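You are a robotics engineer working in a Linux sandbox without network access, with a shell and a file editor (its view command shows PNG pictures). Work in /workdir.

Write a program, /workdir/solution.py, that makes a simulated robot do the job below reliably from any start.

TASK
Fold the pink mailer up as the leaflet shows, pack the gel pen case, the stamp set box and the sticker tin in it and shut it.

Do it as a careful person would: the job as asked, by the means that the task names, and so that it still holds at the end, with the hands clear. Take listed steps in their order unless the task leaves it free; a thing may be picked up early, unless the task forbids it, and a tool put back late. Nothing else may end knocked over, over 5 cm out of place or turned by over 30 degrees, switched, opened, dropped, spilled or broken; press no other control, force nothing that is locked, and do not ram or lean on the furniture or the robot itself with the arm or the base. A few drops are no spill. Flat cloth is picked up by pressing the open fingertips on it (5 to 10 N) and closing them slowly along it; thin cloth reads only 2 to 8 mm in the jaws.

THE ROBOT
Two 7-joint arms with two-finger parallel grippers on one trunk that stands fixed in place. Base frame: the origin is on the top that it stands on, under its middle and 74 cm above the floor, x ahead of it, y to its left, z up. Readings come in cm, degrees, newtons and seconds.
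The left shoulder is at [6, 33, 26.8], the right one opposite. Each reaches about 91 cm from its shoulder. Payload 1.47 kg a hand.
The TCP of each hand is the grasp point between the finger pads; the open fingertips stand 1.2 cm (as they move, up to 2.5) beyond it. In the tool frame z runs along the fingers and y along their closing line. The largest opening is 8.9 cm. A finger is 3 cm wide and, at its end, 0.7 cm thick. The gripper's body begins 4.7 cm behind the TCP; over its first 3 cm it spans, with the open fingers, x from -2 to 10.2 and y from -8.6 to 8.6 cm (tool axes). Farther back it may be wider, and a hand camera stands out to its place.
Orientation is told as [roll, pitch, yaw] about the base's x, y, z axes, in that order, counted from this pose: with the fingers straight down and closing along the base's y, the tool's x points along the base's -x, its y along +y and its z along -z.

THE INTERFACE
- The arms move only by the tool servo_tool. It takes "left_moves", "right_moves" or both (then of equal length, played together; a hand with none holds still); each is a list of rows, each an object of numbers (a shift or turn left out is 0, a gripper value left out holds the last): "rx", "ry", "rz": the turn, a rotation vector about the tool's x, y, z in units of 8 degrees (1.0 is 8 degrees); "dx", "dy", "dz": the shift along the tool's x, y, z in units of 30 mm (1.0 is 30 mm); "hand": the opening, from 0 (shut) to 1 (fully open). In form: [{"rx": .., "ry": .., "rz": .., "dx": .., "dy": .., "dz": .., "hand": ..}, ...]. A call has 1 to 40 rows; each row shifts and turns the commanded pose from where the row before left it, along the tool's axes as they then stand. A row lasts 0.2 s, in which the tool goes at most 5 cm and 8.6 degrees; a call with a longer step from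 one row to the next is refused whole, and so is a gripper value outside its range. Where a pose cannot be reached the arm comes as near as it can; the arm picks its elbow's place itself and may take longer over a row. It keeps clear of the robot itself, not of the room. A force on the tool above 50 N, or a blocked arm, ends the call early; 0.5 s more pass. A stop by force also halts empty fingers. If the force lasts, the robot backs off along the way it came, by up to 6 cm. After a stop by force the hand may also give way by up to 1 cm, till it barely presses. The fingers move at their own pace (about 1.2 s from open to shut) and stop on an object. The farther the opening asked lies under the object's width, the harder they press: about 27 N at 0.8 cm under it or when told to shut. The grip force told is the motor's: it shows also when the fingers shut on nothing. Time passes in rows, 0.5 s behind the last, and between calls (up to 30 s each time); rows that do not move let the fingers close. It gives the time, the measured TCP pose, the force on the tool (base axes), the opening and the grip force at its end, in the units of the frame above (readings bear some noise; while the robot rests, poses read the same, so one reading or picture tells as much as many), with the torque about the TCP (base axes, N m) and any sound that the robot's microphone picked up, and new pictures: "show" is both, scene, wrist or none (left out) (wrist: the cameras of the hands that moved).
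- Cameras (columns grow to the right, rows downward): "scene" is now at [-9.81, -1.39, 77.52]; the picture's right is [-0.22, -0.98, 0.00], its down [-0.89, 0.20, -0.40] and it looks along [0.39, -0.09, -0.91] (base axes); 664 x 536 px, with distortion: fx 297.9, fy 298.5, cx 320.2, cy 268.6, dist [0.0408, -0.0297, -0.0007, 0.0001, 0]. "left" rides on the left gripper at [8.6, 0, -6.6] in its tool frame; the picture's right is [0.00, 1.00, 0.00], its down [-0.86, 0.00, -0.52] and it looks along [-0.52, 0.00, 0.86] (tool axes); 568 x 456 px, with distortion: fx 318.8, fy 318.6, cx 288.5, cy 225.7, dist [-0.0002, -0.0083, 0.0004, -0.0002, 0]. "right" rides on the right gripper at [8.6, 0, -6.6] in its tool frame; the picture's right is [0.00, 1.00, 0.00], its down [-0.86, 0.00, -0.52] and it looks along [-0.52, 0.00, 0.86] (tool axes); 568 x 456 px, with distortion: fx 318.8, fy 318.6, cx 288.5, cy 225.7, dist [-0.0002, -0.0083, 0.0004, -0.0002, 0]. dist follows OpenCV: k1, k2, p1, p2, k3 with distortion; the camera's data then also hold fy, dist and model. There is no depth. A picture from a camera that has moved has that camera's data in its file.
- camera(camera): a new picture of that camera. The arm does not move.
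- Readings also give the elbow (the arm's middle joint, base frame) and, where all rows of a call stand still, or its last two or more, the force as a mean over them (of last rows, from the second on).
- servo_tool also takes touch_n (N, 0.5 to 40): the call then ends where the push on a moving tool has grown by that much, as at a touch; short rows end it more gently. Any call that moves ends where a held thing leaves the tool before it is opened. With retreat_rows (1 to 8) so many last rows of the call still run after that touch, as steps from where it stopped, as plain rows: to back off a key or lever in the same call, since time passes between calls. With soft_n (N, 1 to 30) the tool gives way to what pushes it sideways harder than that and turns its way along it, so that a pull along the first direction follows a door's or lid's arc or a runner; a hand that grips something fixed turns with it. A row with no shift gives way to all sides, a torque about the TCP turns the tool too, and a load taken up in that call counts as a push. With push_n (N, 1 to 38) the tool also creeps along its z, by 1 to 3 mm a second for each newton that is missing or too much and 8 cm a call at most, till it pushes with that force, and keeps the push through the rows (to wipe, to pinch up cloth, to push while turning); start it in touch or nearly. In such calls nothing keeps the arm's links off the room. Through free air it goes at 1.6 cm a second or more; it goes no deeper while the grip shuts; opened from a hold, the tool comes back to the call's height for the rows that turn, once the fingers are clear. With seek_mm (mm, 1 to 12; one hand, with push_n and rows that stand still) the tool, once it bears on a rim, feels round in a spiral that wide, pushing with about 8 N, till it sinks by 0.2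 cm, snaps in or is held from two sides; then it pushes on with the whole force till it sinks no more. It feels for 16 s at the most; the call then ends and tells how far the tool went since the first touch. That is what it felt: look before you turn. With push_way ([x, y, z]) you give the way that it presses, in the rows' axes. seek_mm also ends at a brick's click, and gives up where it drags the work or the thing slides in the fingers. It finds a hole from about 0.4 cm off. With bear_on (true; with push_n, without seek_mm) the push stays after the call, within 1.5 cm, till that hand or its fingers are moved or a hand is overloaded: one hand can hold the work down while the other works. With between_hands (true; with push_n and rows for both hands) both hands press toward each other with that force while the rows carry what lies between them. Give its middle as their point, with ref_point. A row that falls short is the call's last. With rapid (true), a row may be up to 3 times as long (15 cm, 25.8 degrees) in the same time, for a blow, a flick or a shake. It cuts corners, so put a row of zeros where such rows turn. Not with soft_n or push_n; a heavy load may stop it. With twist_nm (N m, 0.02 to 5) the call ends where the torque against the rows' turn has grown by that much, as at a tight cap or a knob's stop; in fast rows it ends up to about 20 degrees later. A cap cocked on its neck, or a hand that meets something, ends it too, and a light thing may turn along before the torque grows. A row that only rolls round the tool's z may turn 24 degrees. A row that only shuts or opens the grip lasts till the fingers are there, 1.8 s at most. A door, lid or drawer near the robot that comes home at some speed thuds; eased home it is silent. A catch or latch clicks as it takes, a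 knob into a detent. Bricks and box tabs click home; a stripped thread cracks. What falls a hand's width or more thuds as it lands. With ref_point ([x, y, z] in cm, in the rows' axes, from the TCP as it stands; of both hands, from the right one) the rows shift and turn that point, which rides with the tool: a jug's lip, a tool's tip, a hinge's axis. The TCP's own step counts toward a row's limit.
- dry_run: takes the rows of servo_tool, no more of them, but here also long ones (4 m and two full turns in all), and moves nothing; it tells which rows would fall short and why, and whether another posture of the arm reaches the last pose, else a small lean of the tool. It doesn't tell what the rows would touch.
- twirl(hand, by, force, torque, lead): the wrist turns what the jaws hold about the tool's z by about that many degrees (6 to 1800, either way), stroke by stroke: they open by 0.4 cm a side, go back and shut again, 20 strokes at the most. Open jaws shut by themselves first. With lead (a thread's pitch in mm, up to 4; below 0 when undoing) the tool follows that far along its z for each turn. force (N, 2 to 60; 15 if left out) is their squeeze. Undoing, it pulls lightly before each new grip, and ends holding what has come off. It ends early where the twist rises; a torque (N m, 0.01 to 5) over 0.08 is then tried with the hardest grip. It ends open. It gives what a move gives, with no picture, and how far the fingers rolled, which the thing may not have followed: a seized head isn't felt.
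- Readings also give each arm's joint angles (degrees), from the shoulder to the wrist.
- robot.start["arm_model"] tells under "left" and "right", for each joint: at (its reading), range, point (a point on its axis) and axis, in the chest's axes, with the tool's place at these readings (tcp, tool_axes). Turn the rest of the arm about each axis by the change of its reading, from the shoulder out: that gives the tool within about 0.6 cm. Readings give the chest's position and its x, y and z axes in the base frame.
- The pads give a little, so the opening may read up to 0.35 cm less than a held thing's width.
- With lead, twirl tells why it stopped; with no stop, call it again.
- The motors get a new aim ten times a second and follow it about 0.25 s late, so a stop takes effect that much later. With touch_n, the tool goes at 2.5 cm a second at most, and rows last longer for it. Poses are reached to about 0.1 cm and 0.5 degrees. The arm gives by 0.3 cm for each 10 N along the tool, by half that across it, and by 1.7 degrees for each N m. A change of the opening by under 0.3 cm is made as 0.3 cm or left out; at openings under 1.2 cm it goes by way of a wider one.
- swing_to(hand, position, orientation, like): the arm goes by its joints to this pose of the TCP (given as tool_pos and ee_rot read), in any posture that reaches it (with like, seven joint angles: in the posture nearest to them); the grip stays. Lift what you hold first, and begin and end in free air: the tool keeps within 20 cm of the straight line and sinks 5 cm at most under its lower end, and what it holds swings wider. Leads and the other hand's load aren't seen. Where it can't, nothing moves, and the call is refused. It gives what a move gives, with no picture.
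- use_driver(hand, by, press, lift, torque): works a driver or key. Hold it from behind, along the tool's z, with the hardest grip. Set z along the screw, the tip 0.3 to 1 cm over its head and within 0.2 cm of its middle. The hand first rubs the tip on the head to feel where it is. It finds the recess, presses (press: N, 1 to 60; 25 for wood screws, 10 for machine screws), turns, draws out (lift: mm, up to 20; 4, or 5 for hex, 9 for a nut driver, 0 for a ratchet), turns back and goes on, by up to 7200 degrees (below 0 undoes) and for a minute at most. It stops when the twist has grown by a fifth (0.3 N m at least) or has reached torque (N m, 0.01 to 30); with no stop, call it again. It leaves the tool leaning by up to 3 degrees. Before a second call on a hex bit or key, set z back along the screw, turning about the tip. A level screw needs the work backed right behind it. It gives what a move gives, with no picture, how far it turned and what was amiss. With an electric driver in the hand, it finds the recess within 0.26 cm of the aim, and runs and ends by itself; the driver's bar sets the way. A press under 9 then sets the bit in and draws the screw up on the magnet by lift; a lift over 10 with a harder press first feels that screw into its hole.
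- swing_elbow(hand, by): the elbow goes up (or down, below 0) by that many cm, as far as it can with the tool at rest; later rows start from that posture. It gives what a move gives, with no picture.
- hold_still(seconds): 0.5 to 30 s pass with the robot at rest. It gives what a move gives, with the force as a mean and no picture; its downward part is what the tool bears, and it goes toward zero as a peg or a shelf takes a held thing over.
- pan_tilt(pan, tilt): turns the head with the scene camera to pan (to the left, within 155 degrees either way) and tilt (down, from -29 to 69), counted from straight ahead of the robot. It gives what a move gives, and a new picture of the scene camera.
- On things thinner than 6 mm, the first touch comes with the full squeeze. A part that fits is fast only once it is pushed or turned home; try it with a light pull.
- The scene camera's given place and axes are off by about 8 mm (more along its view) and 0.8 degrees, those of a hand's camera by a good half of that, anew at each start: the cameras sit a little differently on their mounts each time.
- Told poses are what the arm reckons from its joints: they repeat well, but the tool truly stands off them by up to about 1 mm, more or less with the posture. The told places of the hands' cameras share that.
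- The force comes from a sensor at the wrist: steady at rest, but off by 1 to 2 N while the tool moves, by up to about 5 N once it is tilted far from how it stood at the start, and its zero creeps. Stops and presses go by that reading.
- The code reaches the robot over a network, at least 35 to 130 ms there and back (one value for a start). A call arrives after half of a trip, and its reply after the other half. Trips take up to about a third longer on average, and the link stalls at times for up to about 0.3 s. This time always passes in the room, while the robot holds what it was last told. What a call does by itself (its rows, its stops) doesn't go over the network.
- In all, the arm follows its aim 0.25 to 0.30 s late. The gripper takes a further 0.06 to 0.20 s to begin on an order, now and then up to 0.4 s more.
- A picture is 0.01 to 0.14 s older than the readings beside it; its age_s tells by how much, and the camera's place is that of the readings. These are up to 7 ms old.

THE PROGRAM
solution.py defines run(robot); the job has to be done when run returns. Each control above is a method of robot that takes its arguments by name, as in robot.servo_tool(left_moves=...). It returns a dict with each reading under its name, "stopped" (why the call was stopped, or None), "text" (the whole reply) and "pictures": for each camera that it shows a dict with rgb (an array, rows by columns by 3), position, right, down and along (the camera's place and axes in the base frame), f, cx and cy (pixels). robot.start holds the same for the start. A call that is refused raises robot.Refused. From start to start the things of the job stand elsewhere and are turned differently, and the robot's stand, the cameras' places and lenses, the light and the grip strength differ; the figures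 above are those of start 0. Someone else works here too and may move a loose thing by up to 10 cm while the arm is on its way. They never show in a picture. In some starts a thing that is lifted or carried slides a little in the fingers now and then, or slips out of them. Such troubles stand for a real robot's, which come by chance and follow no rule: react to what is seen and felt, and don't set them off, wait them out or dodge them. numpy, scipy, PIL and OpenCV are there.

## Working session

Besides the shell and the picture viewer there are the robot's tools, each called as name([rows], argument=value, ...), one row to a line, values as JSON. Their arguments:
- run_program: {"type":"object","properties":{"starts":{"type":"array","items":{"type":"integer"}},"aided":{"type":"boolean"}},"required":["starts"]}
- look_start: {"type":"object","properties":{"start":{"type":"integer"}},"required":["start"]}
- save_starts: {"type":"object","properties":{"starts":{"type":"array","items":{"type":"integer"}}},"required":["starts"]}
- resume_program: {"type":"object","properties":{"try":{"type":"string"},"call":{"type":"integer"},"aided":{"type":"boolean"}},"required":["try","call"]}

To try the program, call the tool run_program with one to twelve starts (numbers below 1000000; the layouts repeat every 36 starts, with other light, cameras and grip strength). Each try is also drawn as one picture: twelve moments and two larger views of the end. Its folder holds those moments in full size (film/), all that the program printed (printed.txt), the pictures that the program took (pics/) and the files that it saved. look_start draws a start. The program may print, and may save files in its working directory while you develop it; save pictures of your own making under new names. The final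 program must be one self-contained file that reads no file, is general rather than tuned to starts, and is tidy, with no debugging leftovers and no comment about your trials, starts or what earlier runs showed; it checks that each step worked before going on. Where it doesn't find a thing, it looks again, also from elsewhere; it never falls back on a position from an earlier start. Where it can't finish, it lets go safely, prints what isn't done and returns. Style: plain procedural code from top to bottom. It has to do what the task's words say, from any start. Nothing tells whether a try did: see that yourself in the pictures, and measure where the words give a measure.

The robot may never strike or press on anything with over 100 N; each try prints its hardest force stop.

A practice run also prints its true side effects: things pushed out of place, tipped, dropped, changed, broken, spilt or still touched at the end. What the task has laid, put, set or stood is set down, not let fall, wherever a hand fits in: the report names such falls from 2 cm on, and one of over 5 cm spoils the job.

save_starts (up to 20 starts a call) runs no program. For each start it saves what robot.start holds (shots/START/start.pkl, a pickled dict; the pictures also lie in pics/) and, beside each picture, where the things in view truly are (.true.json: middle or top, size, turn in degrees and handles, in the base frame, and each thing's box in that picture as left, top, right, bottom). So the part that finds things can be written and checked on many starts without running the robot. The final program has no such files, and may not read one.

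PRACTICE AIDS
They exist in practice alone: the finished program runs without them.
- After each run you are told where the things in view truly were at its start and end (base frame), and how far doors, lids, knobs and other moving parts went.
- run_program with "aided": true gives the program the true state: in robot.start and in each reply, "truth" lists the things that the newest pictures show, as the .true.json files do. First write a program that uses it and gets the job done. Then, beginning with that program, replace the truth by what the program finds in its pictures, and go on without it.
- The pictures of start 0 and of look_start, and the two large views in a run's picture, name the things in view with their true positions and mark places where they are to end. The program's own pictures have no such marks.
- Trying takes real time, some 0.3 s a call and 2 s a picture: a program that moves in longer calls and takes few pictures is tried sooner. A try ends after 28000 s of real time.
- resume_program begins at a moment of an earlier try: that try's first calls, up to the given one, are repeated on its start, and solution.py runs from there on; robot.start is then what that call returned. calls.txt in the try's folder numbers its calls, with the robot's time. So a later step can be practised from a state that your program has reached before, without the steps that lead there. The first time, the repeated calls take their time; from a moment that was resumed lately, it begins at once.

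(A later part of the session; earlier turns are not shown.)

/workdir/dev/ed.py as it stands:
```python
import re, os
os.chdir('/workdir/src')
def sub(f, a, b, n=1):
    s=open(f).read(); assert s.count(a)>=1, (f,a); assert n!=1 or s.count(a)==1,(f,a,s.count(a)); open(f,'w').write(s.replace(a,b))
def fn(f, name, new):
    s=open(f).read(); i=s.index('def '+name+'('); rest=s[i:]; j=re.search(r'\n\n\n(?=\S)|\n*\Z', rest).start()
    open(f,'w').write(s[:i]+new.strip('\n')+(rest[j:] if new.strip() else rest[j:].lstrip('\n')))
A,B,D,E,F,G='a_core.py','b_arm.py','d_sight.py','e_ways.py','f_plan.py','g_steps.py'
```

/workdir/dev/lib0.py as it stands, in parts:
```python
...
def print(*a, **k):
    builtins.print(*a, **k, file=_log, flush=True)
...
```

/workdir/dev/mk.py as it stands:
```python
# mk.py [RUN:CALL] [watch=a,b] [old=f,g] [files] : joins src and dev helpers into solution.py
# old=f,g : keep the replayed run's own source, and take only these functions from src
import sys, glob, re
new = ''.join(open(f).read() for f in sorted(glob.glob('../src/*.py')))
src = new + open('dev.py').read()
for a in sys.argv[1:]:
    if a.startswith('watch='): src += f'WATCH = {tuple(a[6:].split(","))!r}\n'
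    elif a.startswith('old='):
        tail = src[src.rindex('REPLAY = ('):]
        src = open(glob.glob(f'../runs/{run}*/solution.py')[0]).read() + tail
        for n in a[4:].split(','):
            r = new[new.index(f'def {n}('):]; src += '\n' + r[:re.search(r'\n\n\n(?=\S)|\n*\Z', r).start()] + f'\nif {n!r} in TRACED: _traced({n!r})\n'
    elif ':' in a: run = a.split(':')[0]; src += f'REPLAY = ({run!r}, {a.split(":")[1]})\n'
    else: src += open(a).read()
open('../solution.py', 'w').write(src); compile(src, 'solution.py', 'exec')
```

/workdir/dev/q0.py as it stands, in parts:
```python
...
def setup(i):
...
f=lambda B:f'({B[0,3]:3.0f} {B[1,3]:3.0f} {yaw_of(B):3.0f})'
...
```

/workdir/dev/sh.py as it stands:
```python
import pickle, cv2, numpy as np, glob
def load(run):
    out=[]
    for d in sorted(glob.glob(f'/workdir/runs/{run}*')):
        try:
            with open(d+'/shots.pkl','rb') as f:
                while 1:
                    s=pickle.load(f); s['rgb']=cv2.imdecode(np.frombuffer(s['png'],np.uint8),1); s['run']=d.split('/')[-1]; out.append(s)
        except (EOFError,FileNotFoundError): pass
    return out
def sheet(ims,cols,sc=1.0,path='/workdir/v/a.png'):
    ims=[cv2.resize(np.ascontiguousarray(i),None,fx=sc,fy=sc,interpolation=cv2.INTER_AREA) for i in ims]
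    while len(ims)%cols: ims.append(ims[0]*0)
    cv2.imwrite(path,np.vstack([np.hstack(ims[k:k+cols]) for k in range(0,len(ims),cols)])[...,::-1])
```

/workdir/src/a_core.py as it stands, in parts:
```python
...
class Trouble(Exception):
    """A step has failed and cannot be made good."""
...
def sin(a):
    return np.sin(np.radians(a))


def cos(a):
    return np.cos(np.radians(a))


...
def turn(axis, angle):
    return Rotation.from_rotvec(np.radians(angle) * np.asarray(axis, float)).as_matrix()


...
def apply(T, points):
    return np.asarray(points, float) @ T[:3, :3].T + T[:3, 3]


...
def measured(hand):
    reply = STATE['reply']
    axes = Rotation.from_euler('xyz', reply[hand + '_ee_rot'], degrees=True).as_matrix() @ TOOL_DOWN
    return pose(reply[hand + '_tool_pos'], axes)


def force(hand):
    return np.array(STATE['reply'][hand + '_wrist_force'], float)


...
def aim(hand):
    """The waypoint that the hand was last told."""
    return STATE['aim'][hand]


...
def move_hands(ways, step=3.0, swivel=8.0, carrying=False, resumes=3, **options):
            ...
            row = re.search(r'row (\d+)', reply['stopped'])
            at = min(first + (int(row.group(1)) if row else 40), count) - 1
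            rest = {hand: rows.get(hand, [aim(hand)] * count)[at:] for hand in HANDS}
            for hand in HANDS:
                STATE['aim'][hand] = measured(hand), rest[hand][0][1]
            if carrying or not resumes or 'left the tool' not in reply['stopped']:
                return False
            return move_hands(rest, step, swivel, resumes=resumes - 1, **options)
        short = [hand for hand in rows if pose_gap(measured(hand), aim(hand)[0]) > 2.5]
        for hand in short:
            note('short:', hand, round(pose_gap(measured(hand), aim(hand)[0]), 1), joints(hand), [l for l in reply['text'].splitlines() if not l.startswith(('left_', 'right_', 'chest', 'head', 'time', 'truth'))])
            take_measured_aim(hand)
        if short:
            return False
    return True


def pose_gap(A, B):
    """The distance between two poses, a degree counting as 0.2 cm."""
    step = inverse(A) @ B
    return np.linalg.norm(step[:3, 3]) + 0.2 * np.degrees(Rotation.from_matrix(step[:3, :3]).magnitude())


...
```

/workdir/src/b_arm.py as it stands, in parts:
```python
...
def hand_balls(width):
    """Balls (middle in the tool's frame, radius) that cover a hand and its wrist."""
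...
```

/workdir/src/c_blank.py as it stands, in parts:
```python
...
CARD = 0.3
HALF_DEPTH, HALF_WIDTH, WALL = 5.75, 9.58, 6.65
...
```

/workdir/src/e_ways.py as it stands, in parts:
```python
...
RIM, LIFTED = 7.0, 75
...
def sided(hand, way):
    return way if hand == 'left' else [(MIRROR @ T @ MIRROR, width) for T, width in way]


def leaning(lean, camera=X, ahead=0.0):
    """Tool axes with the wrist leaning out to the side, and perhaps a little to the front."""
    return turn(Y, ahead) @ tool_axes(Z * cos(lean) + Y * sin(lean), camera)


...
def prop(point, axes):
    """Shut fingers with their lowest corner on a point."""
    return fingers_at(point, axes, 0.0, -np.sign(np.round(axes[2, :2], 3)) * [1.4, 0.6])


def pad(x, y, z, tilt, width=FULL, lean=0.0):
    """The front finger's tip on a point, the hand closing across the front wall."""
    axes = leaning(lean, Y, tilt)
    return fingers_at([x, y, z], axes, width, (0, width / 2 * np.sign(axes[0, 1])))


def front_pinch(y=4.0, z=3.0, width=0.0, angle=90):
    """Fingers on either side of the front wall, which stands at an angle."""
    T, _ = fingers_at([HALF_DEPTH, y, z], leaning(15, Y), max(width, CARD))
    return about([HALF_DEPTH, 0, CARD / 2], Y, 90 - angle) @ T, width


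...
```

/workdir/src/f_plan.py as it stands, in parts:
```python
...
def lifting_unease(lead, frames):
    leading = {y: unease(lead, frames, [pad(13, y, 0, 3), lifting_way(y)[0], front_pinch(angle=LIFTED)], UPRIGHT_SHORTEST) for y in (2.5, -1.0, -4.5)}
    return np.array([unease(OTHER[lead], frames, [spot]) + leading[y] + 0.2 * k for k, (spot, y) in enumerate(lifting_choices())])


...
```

```bash
cd /workdir/dev; cat dev.py; python3 - <<'E'
exec(open('/workdir/dev/ed.py').read())
sub(A,"pose_gap(measured(hand), aim(hand)[0]) > 2.5]","pose_gap(measured(hand), aim(hand)[0]) > 2.5 + 0.1 * np.linalg.norm(force(hand))]")
E
python3 mk.py 077_start16:43 watch=raise_front
```

```text
import builtins, pickle, time as _time
_log = open('log.txt', 'w')
NCALL = [0]
def note(*a):
    if TAPE: return
    builtins.print(f"[{STATE['reply'].get('time', 0):.0f}s c{NCALL[0]}]", *a, file=_log, flush=True)
TRACED = ('raise_front', 'raise_back', 'fold_ears', 'take_ears', 'roll_side', 'take_side', 'bend_lid_back', 'pack_item', 'shut', 'fold_wing', 'tuck_flap', 'press_lid', 'drag')
REPLAY = None; WATCH = (); TAPE = []; STAGE = ['']
def _pack(out):
    if isinstance(out, dict) and out.get('pictures'):
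        return dict(out, pictures={k: dict(p, rgb=cv2.imencode('.png', p['rgb'])[1].tobytes()) for k, p in out['pictures'].items()})
    return out
def _unpack(out):
    if isinstance(out, dict) and out.get('pictures'):
        return dict(out, pictures={k: dict(p, rgb=cv2.imdecode(np.frombuffer(p['rgb'], np.uint8), 1)) for k, p in out['pictures'].items()})
    return out
def _record(n, out):
    with open('tape.pkl', 'ab') as f: pickle.dump((n, out), f)
class Spy:
    def __init__(s, r): s.r = r; s.Refused = r.Refused; s.start = r.start
    def __getattr__(s, n):
        f = getattr(s.r, n)
        def g(**k):
            while TAPE and TAPE[0][0] == 'peek': _record(*TAPE.pop(0)); NCALL[0] += 1
            NCALL[0] += 1
            if TAPE:
                m, out = TAPE.pop(0); assert m == n, (m, n, NCALL); _record(m, out); out = _unpack(out)
                if not TAPE: builtins.print('--- live', NCALL[0], STATE['reply']['time'], s.r.start.get('time'), file=_log, flush=True)
                if isinstance(out, str): raise s.Refused(out)
            else:
                try: out = f(**k)
                except s.Refused as why: _record(n, str(why)); raise
                _record(n, _pack(out))
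            if n == 'camera': STATE['truth'] = out.get('truth', [])
            return out
        return g
def begin(robot):
    start = robot.start
    if REPLAY:
        import glob
        with open(glob.glob(f'/workdir/runs/{REPLAY[0]}*/tape.pkl')[0], 'rb') as f: TAPE.extend(pickle.load(f) for _ in range(REPLAY[1] + 1))
        start = _unpack(TAPE.pop(0)[1])
    _record('start', _pack(start))
    STATE['robot'] = Spy(robot); STATE['reply'] = start
    load_arms(start)
    STATE['aim'] = {h: (measured(h), opening(h)) for h in HANDS}
def peek(tag='', camera='scene'):
    if TAPE: return
    NCALL[0] += 1; STATE['truth'] = STATE['robot'].r.camera(camera=camera).get('truth', []); _record('peek', None)
    B = STATE['box']; s = ' ' + tag
    for h in HANDS:
        p = apply(inverse(B) @ measured(h), [0, 0, tip_length(opening(h))]); f = B[:3, :3].T @ force(h)
        s += f' {h[0].upper()}({p[0]:.1f} {p[1]:.1f} {p[2]:.2f} w{opening(h):.1f} F {f[0]:.0f} {f[1]:.0f} {f[2]:.0f})'
    note(s, _off(B), *[f'{_short(k)}={v:.{1 if k in ("front", "back") else 0}f}' for k, v in sorted(true_folds().items()) if abs(v - STATE['folds'].get(k, 0)) > 2.5 or k in ('front', 'back')])
_move_hands = move_hands
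def move_hands(ways, *a, **k):
    if TAPE or STAGE[-1] not in WATCH: return _move_hands(ways, *a, **k)
    for targets in zip(*ways.values()):
        ok = _move_hands({h: [t] for h, t in zip(ways, targets)}, *a, **k); peek()
        if not ok: return False
    return True
def true_folds():
    out = {}
    for t in STATE.get('truth', []):
        if 'now' in t:
            n = t['name'][12:].replace('left', '#').replace('right', 'left').replace('#', 'right')
            for a, b in (('front wall', 'front'), ('back wall', 'back'), ('tuck flap', 'tuck'), ('outer wall', 'outer'), ('inner wall', 'inner'), ('wall top', 'top'), ('lid wing', 'wing')): n = n.replace(a, b)
            out[n] = t['now']
    return out
_short = lambda k: "".join(w[0] for w in k.split()) if " " in k else k
def _off(B, name='pink mailer', turn_=90):
    m = next((t for t in STATE.get('truth', []) if t['name'] == name), None)
    if not m: return '?'
    c = apply(inverse(B), m['centre']); return f"({c[0]:.1f} {c[1]:.1f} z{m['centre'][2]:.1f} y{(m['yaw']-turn_-yaw_of(B)+90)%180-90:.0f} t{m['tilt']})"
def check_item(name, I, off): note('  item fit', round(STATE['fit'], 2), 'off', round(off, 1), 'true at', _off(I, name, 0))
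_take = take_picture
def take_picture(hand):
    p = _take(hand); q = {k: v for k, v in p.items() if k not in ('rgb', 'red', 'blue', 'light', 'pink', 'free')}
    import sys; fr = sys._getframe(1); names = []
    while fr and len(names) < 4: names.append(f'{fr.f_code.co_name}'); fr = fr.f_back
    q.update(png=cv2.imencode('.png', p['rgb'])[1].tobytes(), tag='<'.join(n for n in names if n not in ('look', '_look', 'check')), call=NCALL[0], truth=STATE['truth'], folds=true_folds(), box=STATE.get('box'), guess=dict(STATE['folds']), mount=dict(STATE['mount']))
    with open('shots.pkl', 'ab') as f: pickle.dump(q, f)
    return p
_look = look
def look(hand, loose=(), picture=None):
    before = STATE['box']; ok = _look(hand, loose, picture); d = inverse(before) @ STATE['box']; tf = true_folds()
    note(f"look {hand[0]} {'ok' if ok else 'BAD'} {STATE['share']:.2f} moved({d[0,3]:.1f} {d[1,3]:.1f} {yaw_of(d):.0f})", *[f"{_short(n)}={STATE['folds'].get(n, 0):.0f}" for n in loose], '| true', _off(STATE['box']),
         *[f'{_short(k)}={v:.0f}' for k, v in tf.items() if k in loose or abs(v - STATE['folds'].get(k, 0)) > 4])
    return ok
def _traced(name):
    f = globals()[name]
    def g(*a, **k):
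        note('==', name, *[x for x in a if isinstance(x, str)]); STAGE.append(name)
        try: return f(*a, **k)
        finally: STAGE.pop()
    globals()[name] = g
for _n in TRACED: 
    if _n in globals(): _traced(_n)
```

resume_program(try="077_start16", call=43, aided=true)

```text
start 16: the program ran to its end; ended at 113 s after 10 calls; force stops 0; side effects: none; picture: runs/081_start16/film.png
truly, at the start (base frame, cm): pink mailer middle [28.4, -55.3, 0.2], turned 82.0 degrees; gel pen case middle [26.4, -6.5, 1.4], turned -4.0 degrees; pink mailer inside top [28.0, -55.2, 0.3], turned 82.0 degrees; stamp set box middle [25.8, -14.9, 1.5], turned -4.0 degrees; sticker tin middle [25.1, -23.4, 1.4], turned -4.0 degrees; pink mailer front wall middle [37.4, -56.5, 0.2], turned to 0.0 degrees (shut 90.0, open 0.0); pink mailer right front ear middle [38.8, -44.8, 0.2], turned to -0.0 degrees (shut 90.0, open 0.0); pink mailer right outer wall middle [30.1, -42.4, 0.2], turned to -0.0 degrees (shut 90.0, open 0.0); order board middle [25.8, -14.9, 0.3], turned -4.0 degrees; pink mailer right wall top middle [30.6, -38.8, 0.2], turned to 0.0 degrees (shut 90.0, open 0.0); pink mailer left front ear middle [35.7, -68.2, 0.2], turned to -0.0 degrees (shut 90.0, open 0.0); pink mailer right inner wall middle [31.1, -35.2, 0.2], turned to 0.0 degrees (shut 90.0, open 0.0); pink mailer left outer wall middle [26.6, -68.1, 0.2], turned to -0.0 degrees (shut 90.0, open 0.0); burnisher middle [41.5, 19.0, 1.2], turned 94.0 degrees; pink mailer left wall top middle [26.1, -71.8, 0.2], turned to 0.0 degrees (shut 90.0, open 0.0); pink mailer left inner wall middle [25.6, -75.3, 0.2], turned to 0.0 degrees (shut 90.0, open 0.0)
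truly, at the end (base frame, cm): pink mailer middle [28.5, -55.5, 0.2], turned 82.0 degrees; gel pen case middle [26.4, -6.5, 1.4], turned -4.0 degrees; pink mailer inside top [28.1, -55.4, 0.3], turned 82.0 degrees; stamp set box middle [25.8, -14.9, 1.5], turned -4.0 degrees; sticker tin middle [25.1, -23.4, 1.4], turned -4.0 degrees; pink mailer front wall middle [37.5, -56.7, 0.2], turned to 0.1 degrees (shut 90.0, open 0.0); pink mailer right outer wall middle [30.2, -42.6, 0.2], turned to 0.0 degrees (shut 90.0, open 0.0); pink mailer right back ear middle [21.2, -42.6, 0.2], turned to 0.0 degrees (shut 90.0, open 0.0); pink mailer right wall top middle [30.7, -39.0, 0.2], turned to -0.0 degrees (shut 90.0, open 0.0); pink mailer back wall middle [19.4, -54.3, 0.2], turned to -0.0 degrees (shut 90.0, open 0.0); pink mailer right front ear middle [38.9, -45.0, 0.2], turned to 0.0 degrees (shut 90.0, open 0.0); pink mailer right inner wall middle [31.2, -35.4, 0.2], turned to -0.0 degrees (shut 90.0, open 0.0); pink mailer left front ear middle [35.8, -68.4, 0.2], turned to 0.0 degrees (shut 90.0, open 0.0); pink mailer right lid wing middle [12.0, -42.3, 0.2], turned to 0.0 degrees (shut 90.0, open 0.0); pink mailer left outer wall middle [26.8, -68.3, 0.2], turned to 0.0 degrees (shut 90.0, open 0.0); pink mailer lid middle [10.6, -53.1, 0.2], turned to -0.0 degrees (shut 90.0, open 0.0)
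truly, parts that move: pink mailer front wall turns from 90 (shut) to 0 (open) degrees: 0 at the start, 0 to 0.1 on the way, 0.1 at the end; pink mailer right front ear turns from 90 (shut) to 0 (open) degrees: -0 at the start, -0 to -0 on the way, 0 at the end; pink mailer right outer wall turns from 90 (shut) to 0 (open) degrees: -0 at the start, -0 to -0 on the way, 0 at the end; pink mailer right wall top turns from 90 (shut) to 0 (open) degrees: 0 at the start, 0 to 0 on the way, -0 at the end; pink mailer left front ear turns from 90 (shut) to 0 (open) degrees: -0 at the start, -0 to -0 on the way, 0 at the end; pink mailer right inner wall turns from 90 (shut) to 0 (open) degrees: 0 at the start, 0 to 0 on the way, -0 at the end; pink mailer left outer wall turns from 90 (shut) to 0 (open) degrees: -0 at the start, -0 to 0.2 on the way, 0 at the end; pink mailer left wall top turns from 90 (shut) to 0 (open) degrees: 0 at the start, 0 to 0 on the way, -0 at the end
Not done: folding the mailer, packing it, shutting it; the left hand could not get to its place.
```

```bash
cd /workdir/dev; cat > x6.py <<'E'

def slide(lead, lying):
    raise Trouble('dev stop')
E
python3 mk.py 077_start16:19 watch=raise_front x6.py
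```

```text
(no output)
```

resume_program(try="077_start16", call=19, aided=true)

```text
start 16: the program ran to its end; ended at 198 s after 157 calls; force stops 4, the hardest at 73 N; side effects: none; picture: runs/082_start16/film.png
truly, at the start (base frame, cm): pink mailer middle [28.4, -55.3, 0.2], turned 82.0 degrees; gel pen case middle [26.4, -6.5, 1.4], turned -4.0 degrees; pink mailer inside top [28.0, -55.2, 0.3], turned 82.0 degrees; stamp set box middle [25.8, -14.9, 1.5], turned -4.0 degrees; sticker tin middle [25.1, -23.4, 1.4], turned -4.0 degrees; pink mailer front wall middle [37.4, -56.5, 0.2], turned to 0.0 degrees (shut 90.0, open 0.0); pink mailer right front ear middle [38.8, -44.8, 0.2], turned to -0.0 degrees (shut 90.0, open 0.0); pink mailer right outer wall middle [30.1, -42.4, 0.2], turned to -0.0 degrees (shut 90.0, open 0.0); order board middle [25.8, -14.9, 0.3], turned -4.0 degrees; pink mailer right wall top middle [30.6, -38.8, 0.2], turned to 0.0 degrees (shut 90.0, open 0.0); pink mailer left front ear middle [35.7, -68.2, 0.2], turned to -0.0 degrees (shut 90.0, open 0.0); pink mailer right inner wall middle [31.1, -35.2, 0.2], turned to 0.0 degrees (shut 90.0, open 0.0); pink mailer left outer wall middle [26.6, -68.1, 0.2], turned to -0.0 degrees (shut 90.0, open 0.0); burnisher middle [41.5, 19.0, 1.2], turned 94.0 degrees; pink mailer left wall top middle [26.1, -71.8, 0.2], turned to 0.0 degrees (shut 90.0, open 0.0); pink mailer left inner wall middle [25.6, -75.3, 0.2], turned to 0.0 degrees (shut 90.0, open 0.0)
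truly, at the end (base frame, cm): pink mailer middle [24.4, -55.5, 0.2], turned 72.0 degrees; gel pen case middle [26.4, -6.5, 1.4], turned -4.0 degrees; pink mailer inside top [24.0, -55.4, 0.3], turned 72.0 degrees; stamp set box middle [25.8, -14.9, 1.5], turned -4.0 degrees; sticker tin middle [25.1, -23.4, 1.4], turned -4.0 degrees; pink mailer back wall middle [15.7, -52.7, 0.2], turned to 0.0 degrees (shut 90.0, open 0.0); pink mailer front wall middle [32.7, -58.3, 1.5], turned to 24.3 degrees (shut 90.0, open 0.0); pink mailer right outer wall middle [28.5, -43.3, 0.2], turned to 0.1 degrees (shut 90.0, open 0.0); pink mailer right back ear middle [19.6, -41.5, 0.2], turned to 0.1 degrees (shut 90.0, open 0.0); pink mailer left outer wall middle [20.3, -67.8, 0.2], turned to 0.0 degrees (shut 90.0, open 0.0); pink mailer left back ear middle [12.1, -63.9, 0.2], turned to 0.0 degrees (shut 90.0, open 0.0); pink mailer right front ear middle [36.3, -47.1, 1.5], turned to 0.0 degrees (shut 90.0, open 0.0); pink mailer left front ear middle [28.9, -69.5, 1.5], turned to -0.0 degrees (shut 90.0, open 0.0); pink mailer lid middle [7.2, -49.8, 0.2], turned to 0.0 degrees (shut 90.0, open 0.0); pink mailer right wall top middle [29.6, -39.8, 0.2], turned to -0.0 degrees (shut 90.0, open 0.0); pink mailer left wall top middle [19.1, -71.3, 0.2], turned to -0.0 degrees (shut 90.0, open 0.0)
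truly, parts that move: pink mailer front wall turns from 90 (shut) to 0 (open) degrees: 0 at the start, 0 to 46.7 on the way, 24.3 at the end; pink mailer right front ear turns from 90 (shut) to 0 (open) degrees: -0 at the start, -0 to -0 on the way, 0 at the end; pink mailer right outer wall turns from 90 (shut) to 0 (open) degrees: -0 at the start, -0 to 0.3 on the way, 0.1 at the end; pink mailer right wall top turns from 90 (shut) to 0 (open) degrees: 0 at the start, 0 to 0 on the way, -0 at the end; pink mailer left front ear turns from 90 (shut) to 0 (open) degrees: -0 at the start, -0 to -0 on the way, -0 at the end; pink mailer right inner wall turns from 90 (shut) to 0 (open) degrees: 0 at the start, 0 to 0 on the way, -0 at the end; pink mailer left outer wall turns from 90 (shut) to 0 (open) degrees: -0 at the start, -0 to 0.3 on the way, 0 at the end; pink mailer left wall top turns from 90 (shut) to 0 (open) degrees: 0 at the start, -0.1 to 0 on the way, -0 at the end
Not done: folding the mailer, packing it, shutting it; the right hand could not get to its place.
```

```bash
cd /workdir/dev; cat ../runs/082_start16/log.txt | cut -c1-200 | head -70
```

```text
--- live 19 44.9 49.8
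[45s c19] look l ok 0.96 moved(-0.4 -0.0 1) | true (0.3 0.2 z0.2 y-1 t0)
[45s c19] calibrated 3 0.96 {'left': array([-0. , -0.2, -0.5, -0.2, -0.2,  0.4]), 'right': array([-0.3,  0.2, -0. ,  0.3, -0.1, -0.6])}
[45s c19] == raise_front right
[61s c20] short: right 39.7 [ 12.2 -10.  -47.2 138.5 -11.   51.6  70.4] ["right joints allow a turn about the tool's z of: [110.0, -280.0]"]
[61s c21]   L(6.3 16.8 21.98 w0.0 F -0 -0 0) R(9.0 0.5 13.26 w8.9 F -0 -0 0) (0.1 0.0 z0.2 y-0 t0) front=0.0
[64s c24]   L(6.3 16.8 21.99 w0.0 F -1 -0 0) R(8.9 0.5 13.27 w8.9 F -0 -0 0) (0.1 0.0 z0.2 y-0 t0) front=0.0
[65s c26]   L(6.3 16.8 21.98 w0.0 F -0 -0 0) R(8.9 0.5 13.27 w8.9 F -0 -0 0) (0.1 0.0 z0.2 y-0 t0) front=0.0
[67s c28]   L(1.6 11.9 15.44 w0.0 F -1 -0 0) R(8.9 0.5 13.27 w8.9 F -0 0 0) (0.1 0.0 z0.2 y-0 t0) front=0.0
[68s c30]   L(-3.5 7.5 8.92 w0.0 F 0 -0 1) R(8.9 0.5 13.27 w8.9 F -0 -0 0) (0.1 0.0 z0.2 y-0 t0) front=0.0
[68s c31] look r ok 0.97 moved(0.0 0.1 0) | true (0.1 -0.1 z0.2 y-0 t0)
[71s c33]   L(-3.6 7.5 1.09 w0.0 F -0 -0 0) R(8.9 0.4 13.27 w8.9 F -0 -0 0) (0.1 -0.1 z0.2 y-0 t0) back=-0.0 front=0.0
[72s c35]   L(-3.6 7.4 0.54 w0.0 F -0 -1 2) R(8.9 0.4 13.27 w8.9 F -0 -0 0) (0.1 -0.1 z0.2 y-0 t0) back=0.0 front=0.0
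[73s c37]   L(-3.6 7.4 0.47 w0.0 F -1 3 9) R(8.9 0.4 13.28 w8.9 F -0 -0 0) (0.1 -0.1 z0.2 y-0 t0) back=0.0 front=0.0
[74s c39]   L(-3.5 7.3 0.42 w0.0 F -2 5 14) R(8.9 0.4 13.29 w8.9 F -0 -0 0) (0.1 -0.3 z0.2 y-0 t0) back=0.0 front=0.0
[75s c41]   L(-3.5 7.2 0.41 w0.0 F -3 4 17) R(8.9 0.4 13.29 w8.9 F -0 -0 0) (0.1 -0.3 z0.2 y-0 t0) back=0.0 front=0.0
[76s c43]   L(-3.4 7.1 0.40 w0.0 F -4 8 20) R(8.9 0.4 13.29 w8.9 F -0 -0 0) (0.2 -0.4 z0.2 y-0 t0) back=0.0 front=0.0
[77s c45]   L(-3.4 7.1 0.37 w0.0 F -4 8 22) R(8.9 0.4 13.29 w8.9 F -0 -0 0) (0.2 -0.5 z0.2 y-0 t0) back=0.0 front=0.0
[77s c46] look r ok 0.93 moved(0.2 -0.4 -0) | true (0.1 -0.1 z0.2 y-0 t0)
[79s c48]   L(-3.6 7.4 0.38 w0.0 F -5 8 23) R(8.6 4.5 1.27 w8.9 F -0 0 0) (0.1 -0.1 z0.2 y-0 t0) back=0.0 front=0.0
[80s c50]   L(-3.6 7.4 0.38 w0.0 F -4 7 22) R(8.5 4.6 0.56 w8.9 F -0 0 0) (0.1 -0.1 z0.2 y-0 t0) back=0.0 front=0.0
[81s c52]   L(-3.6 7.4 0.38 w0.0 F -4 7 22) R(8.5 4.6 0.37 w8.9 F 0 -0 0) (0.1 -0.1 z0.2 y-0 t0) back=0.0 front=0.0
[82s c54]   L(-3.5 7.4 0.38 w0.0 F -4 7 22) R(8.5 4.6 0.28 w8.9 F -0 -0 0) (0.1 -0.1 z0.2 y-0 t0) back=0.0 front=0.0
[83s c56]   L(-3.5 7.4 0.38 w0.0 F -4 6 22) R(8.5 4.6 0.24 w8.9 F -1 0 2) (0.1 -0.1 z0.2 y-0 t0) back=0.0 front=0.0
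[84s c58]   L(-3.5 7.4 0.38 w0.0 F -4 6 22) R(8.6 4.5 0.20 w8.9 F 0 1 4) (0.1 -0.1 z0.2 y-0 t0) back=0.0 front=0.0
[86s c60]   L(-3.6 7.4 0.37 w0.0 F -4 6 22) R(8.0 4.5 0.17 w8.9 F 6 1 4) (0.1 -0.1 z0.2 y-0 t0) back=0.0 front=-0.0
[87s c62]   L(-3.6 7.4 0.37 w0.0 F -4 5 21) R(8.0 4.4 0.18 w8.9 F 11 1 3) (-0.0 -0.1 z0.2 y-0 t0) back=0.0 front=0.0
[88s c64]   L(-3.7 7.3 0.38 w0.0 F -4 5 21) R(7.9 4.3 0.76 w8.9 F 11 -1 -0) (-0.1 -0.2 z0.2 y-0 t0) back=0.0 front=4.9
[89s c66]   L(-3.7 7.3 0.38 w0.0 F -4 5 21) R(7.8 4.4 1.37 w8.9 F 11 -2 -0) (-0.1 -0.2 z0.2 y-0 t0) back=0.0 front=10.2
[91s c68]   L(-3.7 7.3 0.38 w0.0 F -5 4 21) R(7.4 4.3 2.42 w8.9 F 11 -2 -0) (-0.1 -0.2 z0.2 y-0 t0) back=0.0 front=19.5
[92s c70]   L(-3.7 7.3 0.38 w0.0 F -5 4 22) R(6.9 4.3 3.46 w8.9 F 11 -2 1) (-0.1 -0.2 z0.2 y-0 t0) back=0.0 front=29.6
[93s c72]   L(-3.7 7.3 0.38 w0.0 F -4 4 21) R(6.1 4.3 4.60 w8.9 F 10 -0 4) (-0.1 -0.2 z0.2 y-0 t0) back=0.0 front=41.7
[94s c74]   L(-3.7 7.3 0.38 w0.0 F -5 4 21) R(9.1 4.5 4.22 w8.9 F -0 -0 -0) (-0.1 -0.2 z0.2 y-0 t0) back=0.0 front=16.1
[96s c76]   L(-3.7 7.3 0.38 w0.0 F -5 5 22) R(9.3 -0.5 3.15 w8.9 F 0 -0 1) (-0.1 -0.2 z0.2 y-0 t0) back=0.0 front=16.1
[96s c78]   L(-3.7 7.3 0.38 w0.0 F -5 4 21) R(8.7 -0.5 1.44 w8.9 F -0 -0 0) (-0.1 -0.2 z0.2 y-0 t0) back=0.0 front=16.1
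[97s c80]   L(-3.7 7.3 0.38 w0.0 F -4 4 21) R(7.4 -0.5 1.44 w8.9 F -0 -0 0) (-0.1 -0.2 z0.2 y-0 t0) back=0.0 front=16.1
[98s c82]   L(-3.7 7.3 0.38 w0.0 F -4 4 21) R(7.3 -0.5 2.32 w8.9 F 2 -1 -0) (-0.1 -0.2 z0.2 y-0 t0) back=0.0 front=20.4
[99s c84]   L(-3.7 7.3 0.38 w0.0 F -4 4 21) R(7.0 -0.5 3.07 w8.9 F 2 -0 -1) (-0.1 -0.2 z0.2 y-0 t0) back=0.0 front=27.6
[100s c86]   L(-3.7 7.3 0.38 w0.0 F -4 3 21) R(6.5 -0.5 3.85 w8.9 F 3 -0 -1) (-0.2 -0.2 z0.2 y-0 t0) back=0.0 front=35.2
[101s c88]   L(-3.7 7.3 0.39 w0.0 F -4 3 21) R(6.0 -0.5 4.69 w8.9 F 2 -0 -2) (-0.2 -0.2 z0.2 y-0 t0) back=0.4 front=42.2
[102s c90]   L(-3.7 7.1 0.43 w0.0 F -3 -1 19) R(5.3 -1.6 4.74 w8.9 F 3 1 -2) (-0.8 -0.6 z0.2 y-4 t0) back=0.2 front=43.8
[103s c92]   L(-3.8 7.1 0.40 w0.0 F -4 -2 19) R(4.3 -2.7 4.66 w8.9 F 5 1 0) (-1.7 -0.9 z0.2 y-9 t0) back=0.1 front=45.4
[104s c94]   L(-3.9 7.1 0.41 w0.0 F -5 -2 19) R(2.9 -4.0 4.38 w8.9 F 5 1 1) (-2.3 -1.1 z0.2 y-13 t0) back=0.0 front=46.0
[106s c96]   L(-3.9 7.1 0.41 w0.0 F -5 -2 20) R(6.0 -4.0 3.05 w1.8 F 0 -1 1) (-2.3 -1.1 z0.2 y-13 t0) back=0.0 front=46.5
[107s c98]   L(-3.9 7.1 0.41 w0.0 F -4 -2 19) R(6.2 -4.0 2.96 w1.8 F -4 1 6) (-2.3 -1.1 z0.2 y-13 t0) back=0.0 front=45.5
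[110s c101]   L(-3.8 7.8 8.31 w0.0 F -0 -0 1) R(6.4 -4.0 3.04 w1.7 F -2 0 7) (-2.0 -1.3 z0.2 y-12 t0) back=-0.0 front=46.7
[114s c104]   L(-3.8 7.9 8.26 w0.0 F -0 0 0) R(6.8 -4.3 13.00 w8.9 F 0 0 -0) (-2.6 -1.1 z0.2 y-12 t0) back=-0.0 front=24.7
[114s c104] == drag
[114s c104] lead right 8 [array([ 28., -56.,  -8.])] None
[124s c108] look r ok 0.68 moved(-2.5 -1.6 -13) | true (-0.3 0.4 z0.2 y1 t0) front=25
[129s c110] look r ok 0.67 moved(-0.3 0.3 1) | true (0.1 0.0 z0.2 y-0 t0) front=25
[134s c112] look l ok 0.66 moved(0.1 -0.0 0) | true (-0.1 0.1 z0.2 y-0 t0)
[138s c114] look l ok 0.68 moved(-0.1 -0.0 -0) | true (0.0 0.1 z0.2 y-0 t0) front=25
[138s c114] calibrated 4 0.71 {'left': array([ 0.1, -0.3, -0.5, -0.2, -0.4,  0.6]), 'right': array([-0.2, -0.1,  0.4,  0.2, -0.3, -0.7])}
[138s c114] == raise_front right
[140s c116]   L(6.0 17.0 22.04 w0.0 F -0 -0 0) R(5.9 -18.0 23.09 w8.9 F -0 0 0) (-0.1 0.0 z0.2 y-0 t0) front=24.7
[142s c118]   L(6.0 17.0 22.03 w0.0 F -0 -0 0) R(7.6 -13.2 20.55 w8.9 F -1 -0 0) (-0.1 0.0 z0.2 y-0 t0) front=24.7
[143s c120]   L(6.0 17.0 22.02 w0.0 F -0 -0 0) R(8.6 -8.6 18.09 w8.9 F -0 0 -0) (-0.1 0.0 z0.2 y-0 t0) back=-0.0 front=24.7
[145s c122]   L(6.0 17.0 22.02 w0.0 F -0 -0 0) R(9.1 -4.0 15.66 w8.9 F -0 -0 0) (-0.1 0.0 z0.2 y-0 t0) back=-0.0 front=24.7
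[146s c124]   L(6.0 17.0 22.02 w0.0 F -0 0 -0) R(9.0 0.4 13.19 w8.9 F -0 0 0) (-0.1 0.0 z0.2 y-0 t0) back=-0.0 front=24.7
[147s c126]   L(6.0 17.0 22.03 w0.0 F -0 -0 0) R(8.9 0.4 13.20 w8.9 F 0 -0 0) (-0.1 0.0 z0.2 y-0 t0) back=-0.0 front=24.7
[148s c128]   L(1.4 12.1 15.37 w0.0 F -1 -0 0) R(8.9 0.4 13.19 w8.9 F 0 -0 0) (-0.1 0.0 z0.2 y-0 t0) back=-0.0 front=24.7
[150s c130]   L(-3.7 7.6 8.76 w0.0 F -0 0 0) R(8.9 0.4 13.19 w8.9 F -0 -0 0) (-0.1 0.0 z0.2 y-0 t0) back=-0.0 front=24.7
[150s c131] look r ok 0.60 moved(-0.4 -0.5 -1) | true (0.4 0.5 z0.2 y1 t0) front=25
[152s c133]   L(-3.6 7.6 1.16 w0.0 F -1 -0 -0) R(9.4 1.0 13.19 w8.9 F 0 0 0) (0.4 0.5 z0.2 y1 t0) back=-0.0 front=24.7
[153s c135]   L(-3.5 7.6 0.71 w0.0 F -1 1 4) R(9.4 1.0 13.20 w8.9 F 0 0 1) (0.4 0.4 z0.2 y1 t0) back=0.0 front=24.7
[154s c137]   L(-3.5 7.6 0.71 w0.0 F -3 3 10) R(9.4 1.0 13.20 w8.9 F -0 -0 0) (0.4 0.4 z0.2 y1 t0) back=0.0 front=24.7
[155s c139]   L(-3.4 7.4 0.71 w0.0 F -5 4 16) R(9.4 1.0 13.21 w8.9 F 0 -0 0) (0.5 0.2 z0.2 y1 t0) back=0.0 front=24.6
[156s c141]   L(-3.4 7.4 0.71 w0.0 F -5 5 19) R(9.4 1.0 13.21 w8.9 F 0 -0 0) (0.6 0.2 z0.2 y1 t0) back=0.0 front=24.6
[157s c143]   L(-3.4 7.4 0.73 w0.0 F -6 6 21) R(9.4 1.0 13.22 w8.9 F 0 0 0) (0.6 0.2 z0.2 y1 t0) back=0.0 front=24.6
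```

```bash
cd /workdir/dev; cat q0.py; cat off.py | head -40
```

```text
from off import *
import pickle, lay
def setup(i):
    st=pickle.load(open(f'../shots/{i}/start.pkl','rb')); STATE['reply']=st; load_arms(st); STATE['mount']['scene']=np.zeros(6)
    p=prepared(dict(st['pictures']['scene'],hand='scene',balls=np.vstack([robot_balls(h)*[1,1,1,1.25] for h in HANDS]+[[[-7,0,z,6] for z in range(0,60,4)]])))
    T=lay.things(i); m=T['pink mailer']; B=flat_pose(*m['centre'][:2],m['yaw']%180-90)
    STATE['items']={n:flat_pose(*T[n]['centre'][:2],T[n]['yaw'],BOARD) for n in ITEMS}
    map_room([p],B)
    # truth for the board, caddy
    cells=plane(MAP_CORNER,MAP_SIZE,1.0,0.0); S=STATE['items']['stamp set box']; q=apply(inverse(S),cells); mask=(abs(q[...,0])<8.3)&(abs(q[...,1])<13.3)
    STATE['room']['low']=ndimage.distance_transform_edt(~mask)-ndimage.distance_transform_edt(mask)
    mask=np.zeros_like(mask); mask[0,0]=1
    for n in ('caddy','burnisher'):
        if n in T: q=apply(inverse(flat_pose(*T[n]['centre'][:2],T[n]['yaw'])),cells); mask|=(abs(q[...,0])<T[n]['size'][0]/2+.5)&(abs(q[...,1])<T[n]['size'][1]/2+.5)
    STATE['room']['tall']=ndimage.distance_transform_edt(~mask)-ndimage.distance_transform_edt(mask)
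    return B
f=lambda B:f'({B[0,3]:3.0f} {B[1,3]:3.0f} {yaw_of(B):3.0f})'
if __name__=='__main__':
  for i in map(int,sys.argv[1:]):
    B=setup(i); t=time.time(); lead='right' if B[1,3]<0 else 'left'
    out=f'{i:2d} {f(B)} lift '+' '.join(f'{h[0]}{lifting_unease(h,B[None]).min():.0f}/{lifting_unease(h,B[None]).argmin()}' for h in (lead,OTHER[lead]))
    for lying,fn in ((FLAT,lambda F:tipping_unease(lead,F).min(0)),(WALLED,lambda F:walls_unease(lead,F)),(FORMED,lambda F:closing_unease(lead,F))):
        STATE['box']=B; path=plan_slide(lead,lying); B=path[-1] if path else B
        out+=f" | {f(B) if path else '     stay    '} p{STATE['planned'][0]:4.1f} u{fn(B[None])[0]:3.0f} c{crowding(B[None],lying)[0]:3.0f}"
    print(out,f'{time.time()-t:.0f}s',flush=True)
# offline helpers
import sys, glob, time; sys.path.insert(0,'/workdir/dev')
import numpy as np, cv2
def note(*a): print(*a)
for f in sorted(glob.glob('/workdir/src/*.py')): exec(open(f).read())
from sh import load, sheet
STATE['mount']={h:np.zeros(6) for h in HANDS}
def old(s):
    if 'balls' in s: return prepared(s)
    cam=pose(s['position'],np.column_stack([s['right'],s['down'],s['along']]))
    T,w=s['aim'][s['hand']]; b=hand_balls(w); y=33*SIDE[s['hand']]
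    balls=np.vstack([np.c_[apply(T,b[:,:3]),b[:,3]]]+[[[6,q,z,6.5] for z in range(0,30,4)] for q in(33,-33)])
    return prepared(dict(s,balls=balls))
def tr(s,n='pink mailer'):
    return next((t for t in s['truth'] if t['name']==n),None)
def tbox(s):
    m=tr(s); return flat_pose(*m['centre'][:2],m['yaw']%180-90) if m else None
def err(B,T):
    d=inverse(T)@B; return f'({d[0,3]:5.2f} {d[1,3]:5.2f} {yaw_of(d):4.1f})'
def overlay(p,B,folds,reach=0.4):
    im=p['rgb'].copy(); im[p['free']<.5]=im[p['free']<.5]//2+np.uint8([0,0,70])
    for n,T in panel_poses(folds).items():
        cv2.polylines(im,[np.clip(project(p,apply(B@T,[(x,y,.15) for x,y in PANELS[n][3]]))*16,-3e4,3e4).astype(np.int32)],True,(0,255,255),1,cv2.LINE_AA,4)
    for e in match_edges(p,B,folds,None,reach)[2]: cv2.circle(im,(int(e[0]+.5),int(e[1]+.5)),1,(255,255,0),-1)
    return im
```

```bash
cd /workdir/dev; cat > q4.py <<'E'
from q0 import *
def gap(a,b):
    A=hand_balls(a[1]);Bb=hand_balls(b[1])
    return np.min(np.linalg.norm(apply(a[0],A[:,:3])[:,None]-apply(b[0],Bb[:,:3]),axis=-1)-A[:,3:]-Bb[:,3])
def lw(y,yend):
    way = [pad(13.5, y, 2, 15), pad(13, y, 0.25, 15)]
    for angle in (8, 16, 24, 32, 42, 52, 62, 73):
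        x, z = HALF_DEPTH + 0.15 * sin(angle) + WALL * cos(angle), 0.15 - 0.15 * cos(angle) + WALL * sin(angle)
        bite, lag = np.interp(angle, [32, 50], [0.5, 0.1]), np.interp(angle, [8, 42, 73], [0.7, 0.9, 3.4])
        late = np.interp(angle, [42, 73], [0, 1])
        way.append(pad(x - bite - lag * sin(15) / cos(15), y + late * (yend - y), max(0.25, z - lag), 15, lean=15 * late))
    return way + [pad(6.75, yend, 2.85, 15, 1.5, 15), front_pinch(yend,angle=LIFTED)]
for px in (-3.7,-2):
 for lean in (35,48):
  for back in (30,5,55):
    spot=prop([px,4.5,CARD],turn(Z,back)@leaning(lean))
    arc=[pad(HALF_DEPTH + WALL * cos(a) - 0.9, -1, (WALL - 0.5) * sin(a) - 0.25, 3) for a in (4, 10, 20, 30, 42)]
    print(px,lean,back,'arc %.1f'%min(gap(spot,w) for w in sided('right',arc)),*[f'off{o}: %.1f'%min(gap(spot,w) for w in sided('right',lw(o-4.5,o-4.5))) for o in (3.5,5,6.5,8.5)])
for i in (0,7,16,17,19,28,29,30,6,14,11,3):
    B=setup(i); lead='right' if B[1,3]<0 else 'left'
    print(i,f(B),lifting_unease(lead,B[None])[:,0].round().astype(int).reshape(6,3).tolist())
E
python3 q4.py
```

```text
-3.7 35 30 arc 1.4 off3.5: 1.6 off5: 2.9 off6.5: 4.2 off8.5: 6.1
-3.7 35 5 arc 1.2 off3.5: 1.5 off5: 2.8 off6.5: 4.2 off8.5: 6.2
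-3.7 35 55 arc 1.3 off3.5: 1.5 off5: 2.8 off6.5: 4.1 off8.5: 6.0
-3.7 48 30 arc 3.6 off3.5: 2.9 off5: 4.0 off6.5: 5.2 off8.5: 6.9
-3.7 48 5 arc 3.4 off3.5: 2.9 off5: 4.0 off6.5: 5.2 off8.5: 7.0
-3.7 48 55 arc 3.6 off3.5: 2.9 off5: 3.9 off6.5: 5.1 off8.5: 6.8
-2 35 30 arc 0.7 off3.5: 1.0 off5: 2.4 off6.5: 3.9 off8.5: 5.9
-2 35 5 arc 0.7 off3.5: 1.0 off5: 2.5 off6.5: 4.0 off8.5: 6.0
-2 35 55 arc 0.4 off3.5: 0.8 off5: 2.2 off6.5: 3.6 off8.5: 5.6
-2 48 30 arc 2.5 off3.5: 2.3 off5: 3.6 off6.5: 4.9 off8.5: 6.7
-2 48 5 arc 2.3 off3.5: 2.5 off5: 3.7 off6.5: 5.0 off8.5: 6.8
-2 48 55 arc 2.5 off3.5: 2.0 off5: 3.3 off6.5: 4.7 off8.5: 6.5
0 ( 29 -28  35) [[58, 1, 326], [14, 1, 214], [128, 2, 387], [71, 2, 317], [18, 3, 189], [107, 4, 487]]
7 ( 37 -55  14) [[198, 134, 398], [66, 14, 236], [355, 280, 586], [85, 28, 310], [104, 3, 162], [221, 151, 483]]
16 ( 28 -55  -8) [[25, 38, 140], [21, 1, 195], [143, 155, 246], [97, 3, 346], [53, 3, 384], [110, 45, 241]]
17 ( 34 -48 -35) [[0, 11, 0], [1, 3, 1], [2, 64, 2], [2, 3, 2], [2, 3, 3], [3, 10, 3]]
19 ( 44 -57  -3) [[247, 285, 338], [119, 156, 193], [398, 436, 507], [122, 156, 209], [16, 47, 84], [252, 286, 359]]
28 ( 36 -36  37) [[118, 0, 179], [137, 1, 285], [67, 1, 70], [233, 2, 376], [191, 3, 524], [218, 4, 224]]
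29 ( 28 -53 -14) [[5, 5, 169], [2, 1, 160], [47, 82, 133], [11, 2, 333], [3, 3, 257], [58, 8, 332]]
30 ( 35 -51 -31) [[4, 106, 2], [1, 46, 1], [47, 179, 22], [2, 34, 2], [2, 7, 3], [4, 94, 4]]
6 ( 20   9  40) [[19, 19, 20], [20, 20, 21], [20, 21, 21], [21, 21, 21], [22, 22, 25], [22, 22, 23]]
14 ( 38  20  21) [[0, 0, 0], [1, 1, 1], [1, 1, 2], [2, 2, 2], [2, 3, 3], [3, 3, 3]]
11 ( 18 -16 -45) [[211, 211, 211], [211, 211, 212], [212, 212, 212], [212, 213, 213], [213, 213, 213], [214, 214, 214]]
3 ( 68 -44  16) [[768, 792, 883], [627, 651, 722], [934, 956, 1068], [633, 653, 747], [513, 534, 605], [776, 796, 913]]
```

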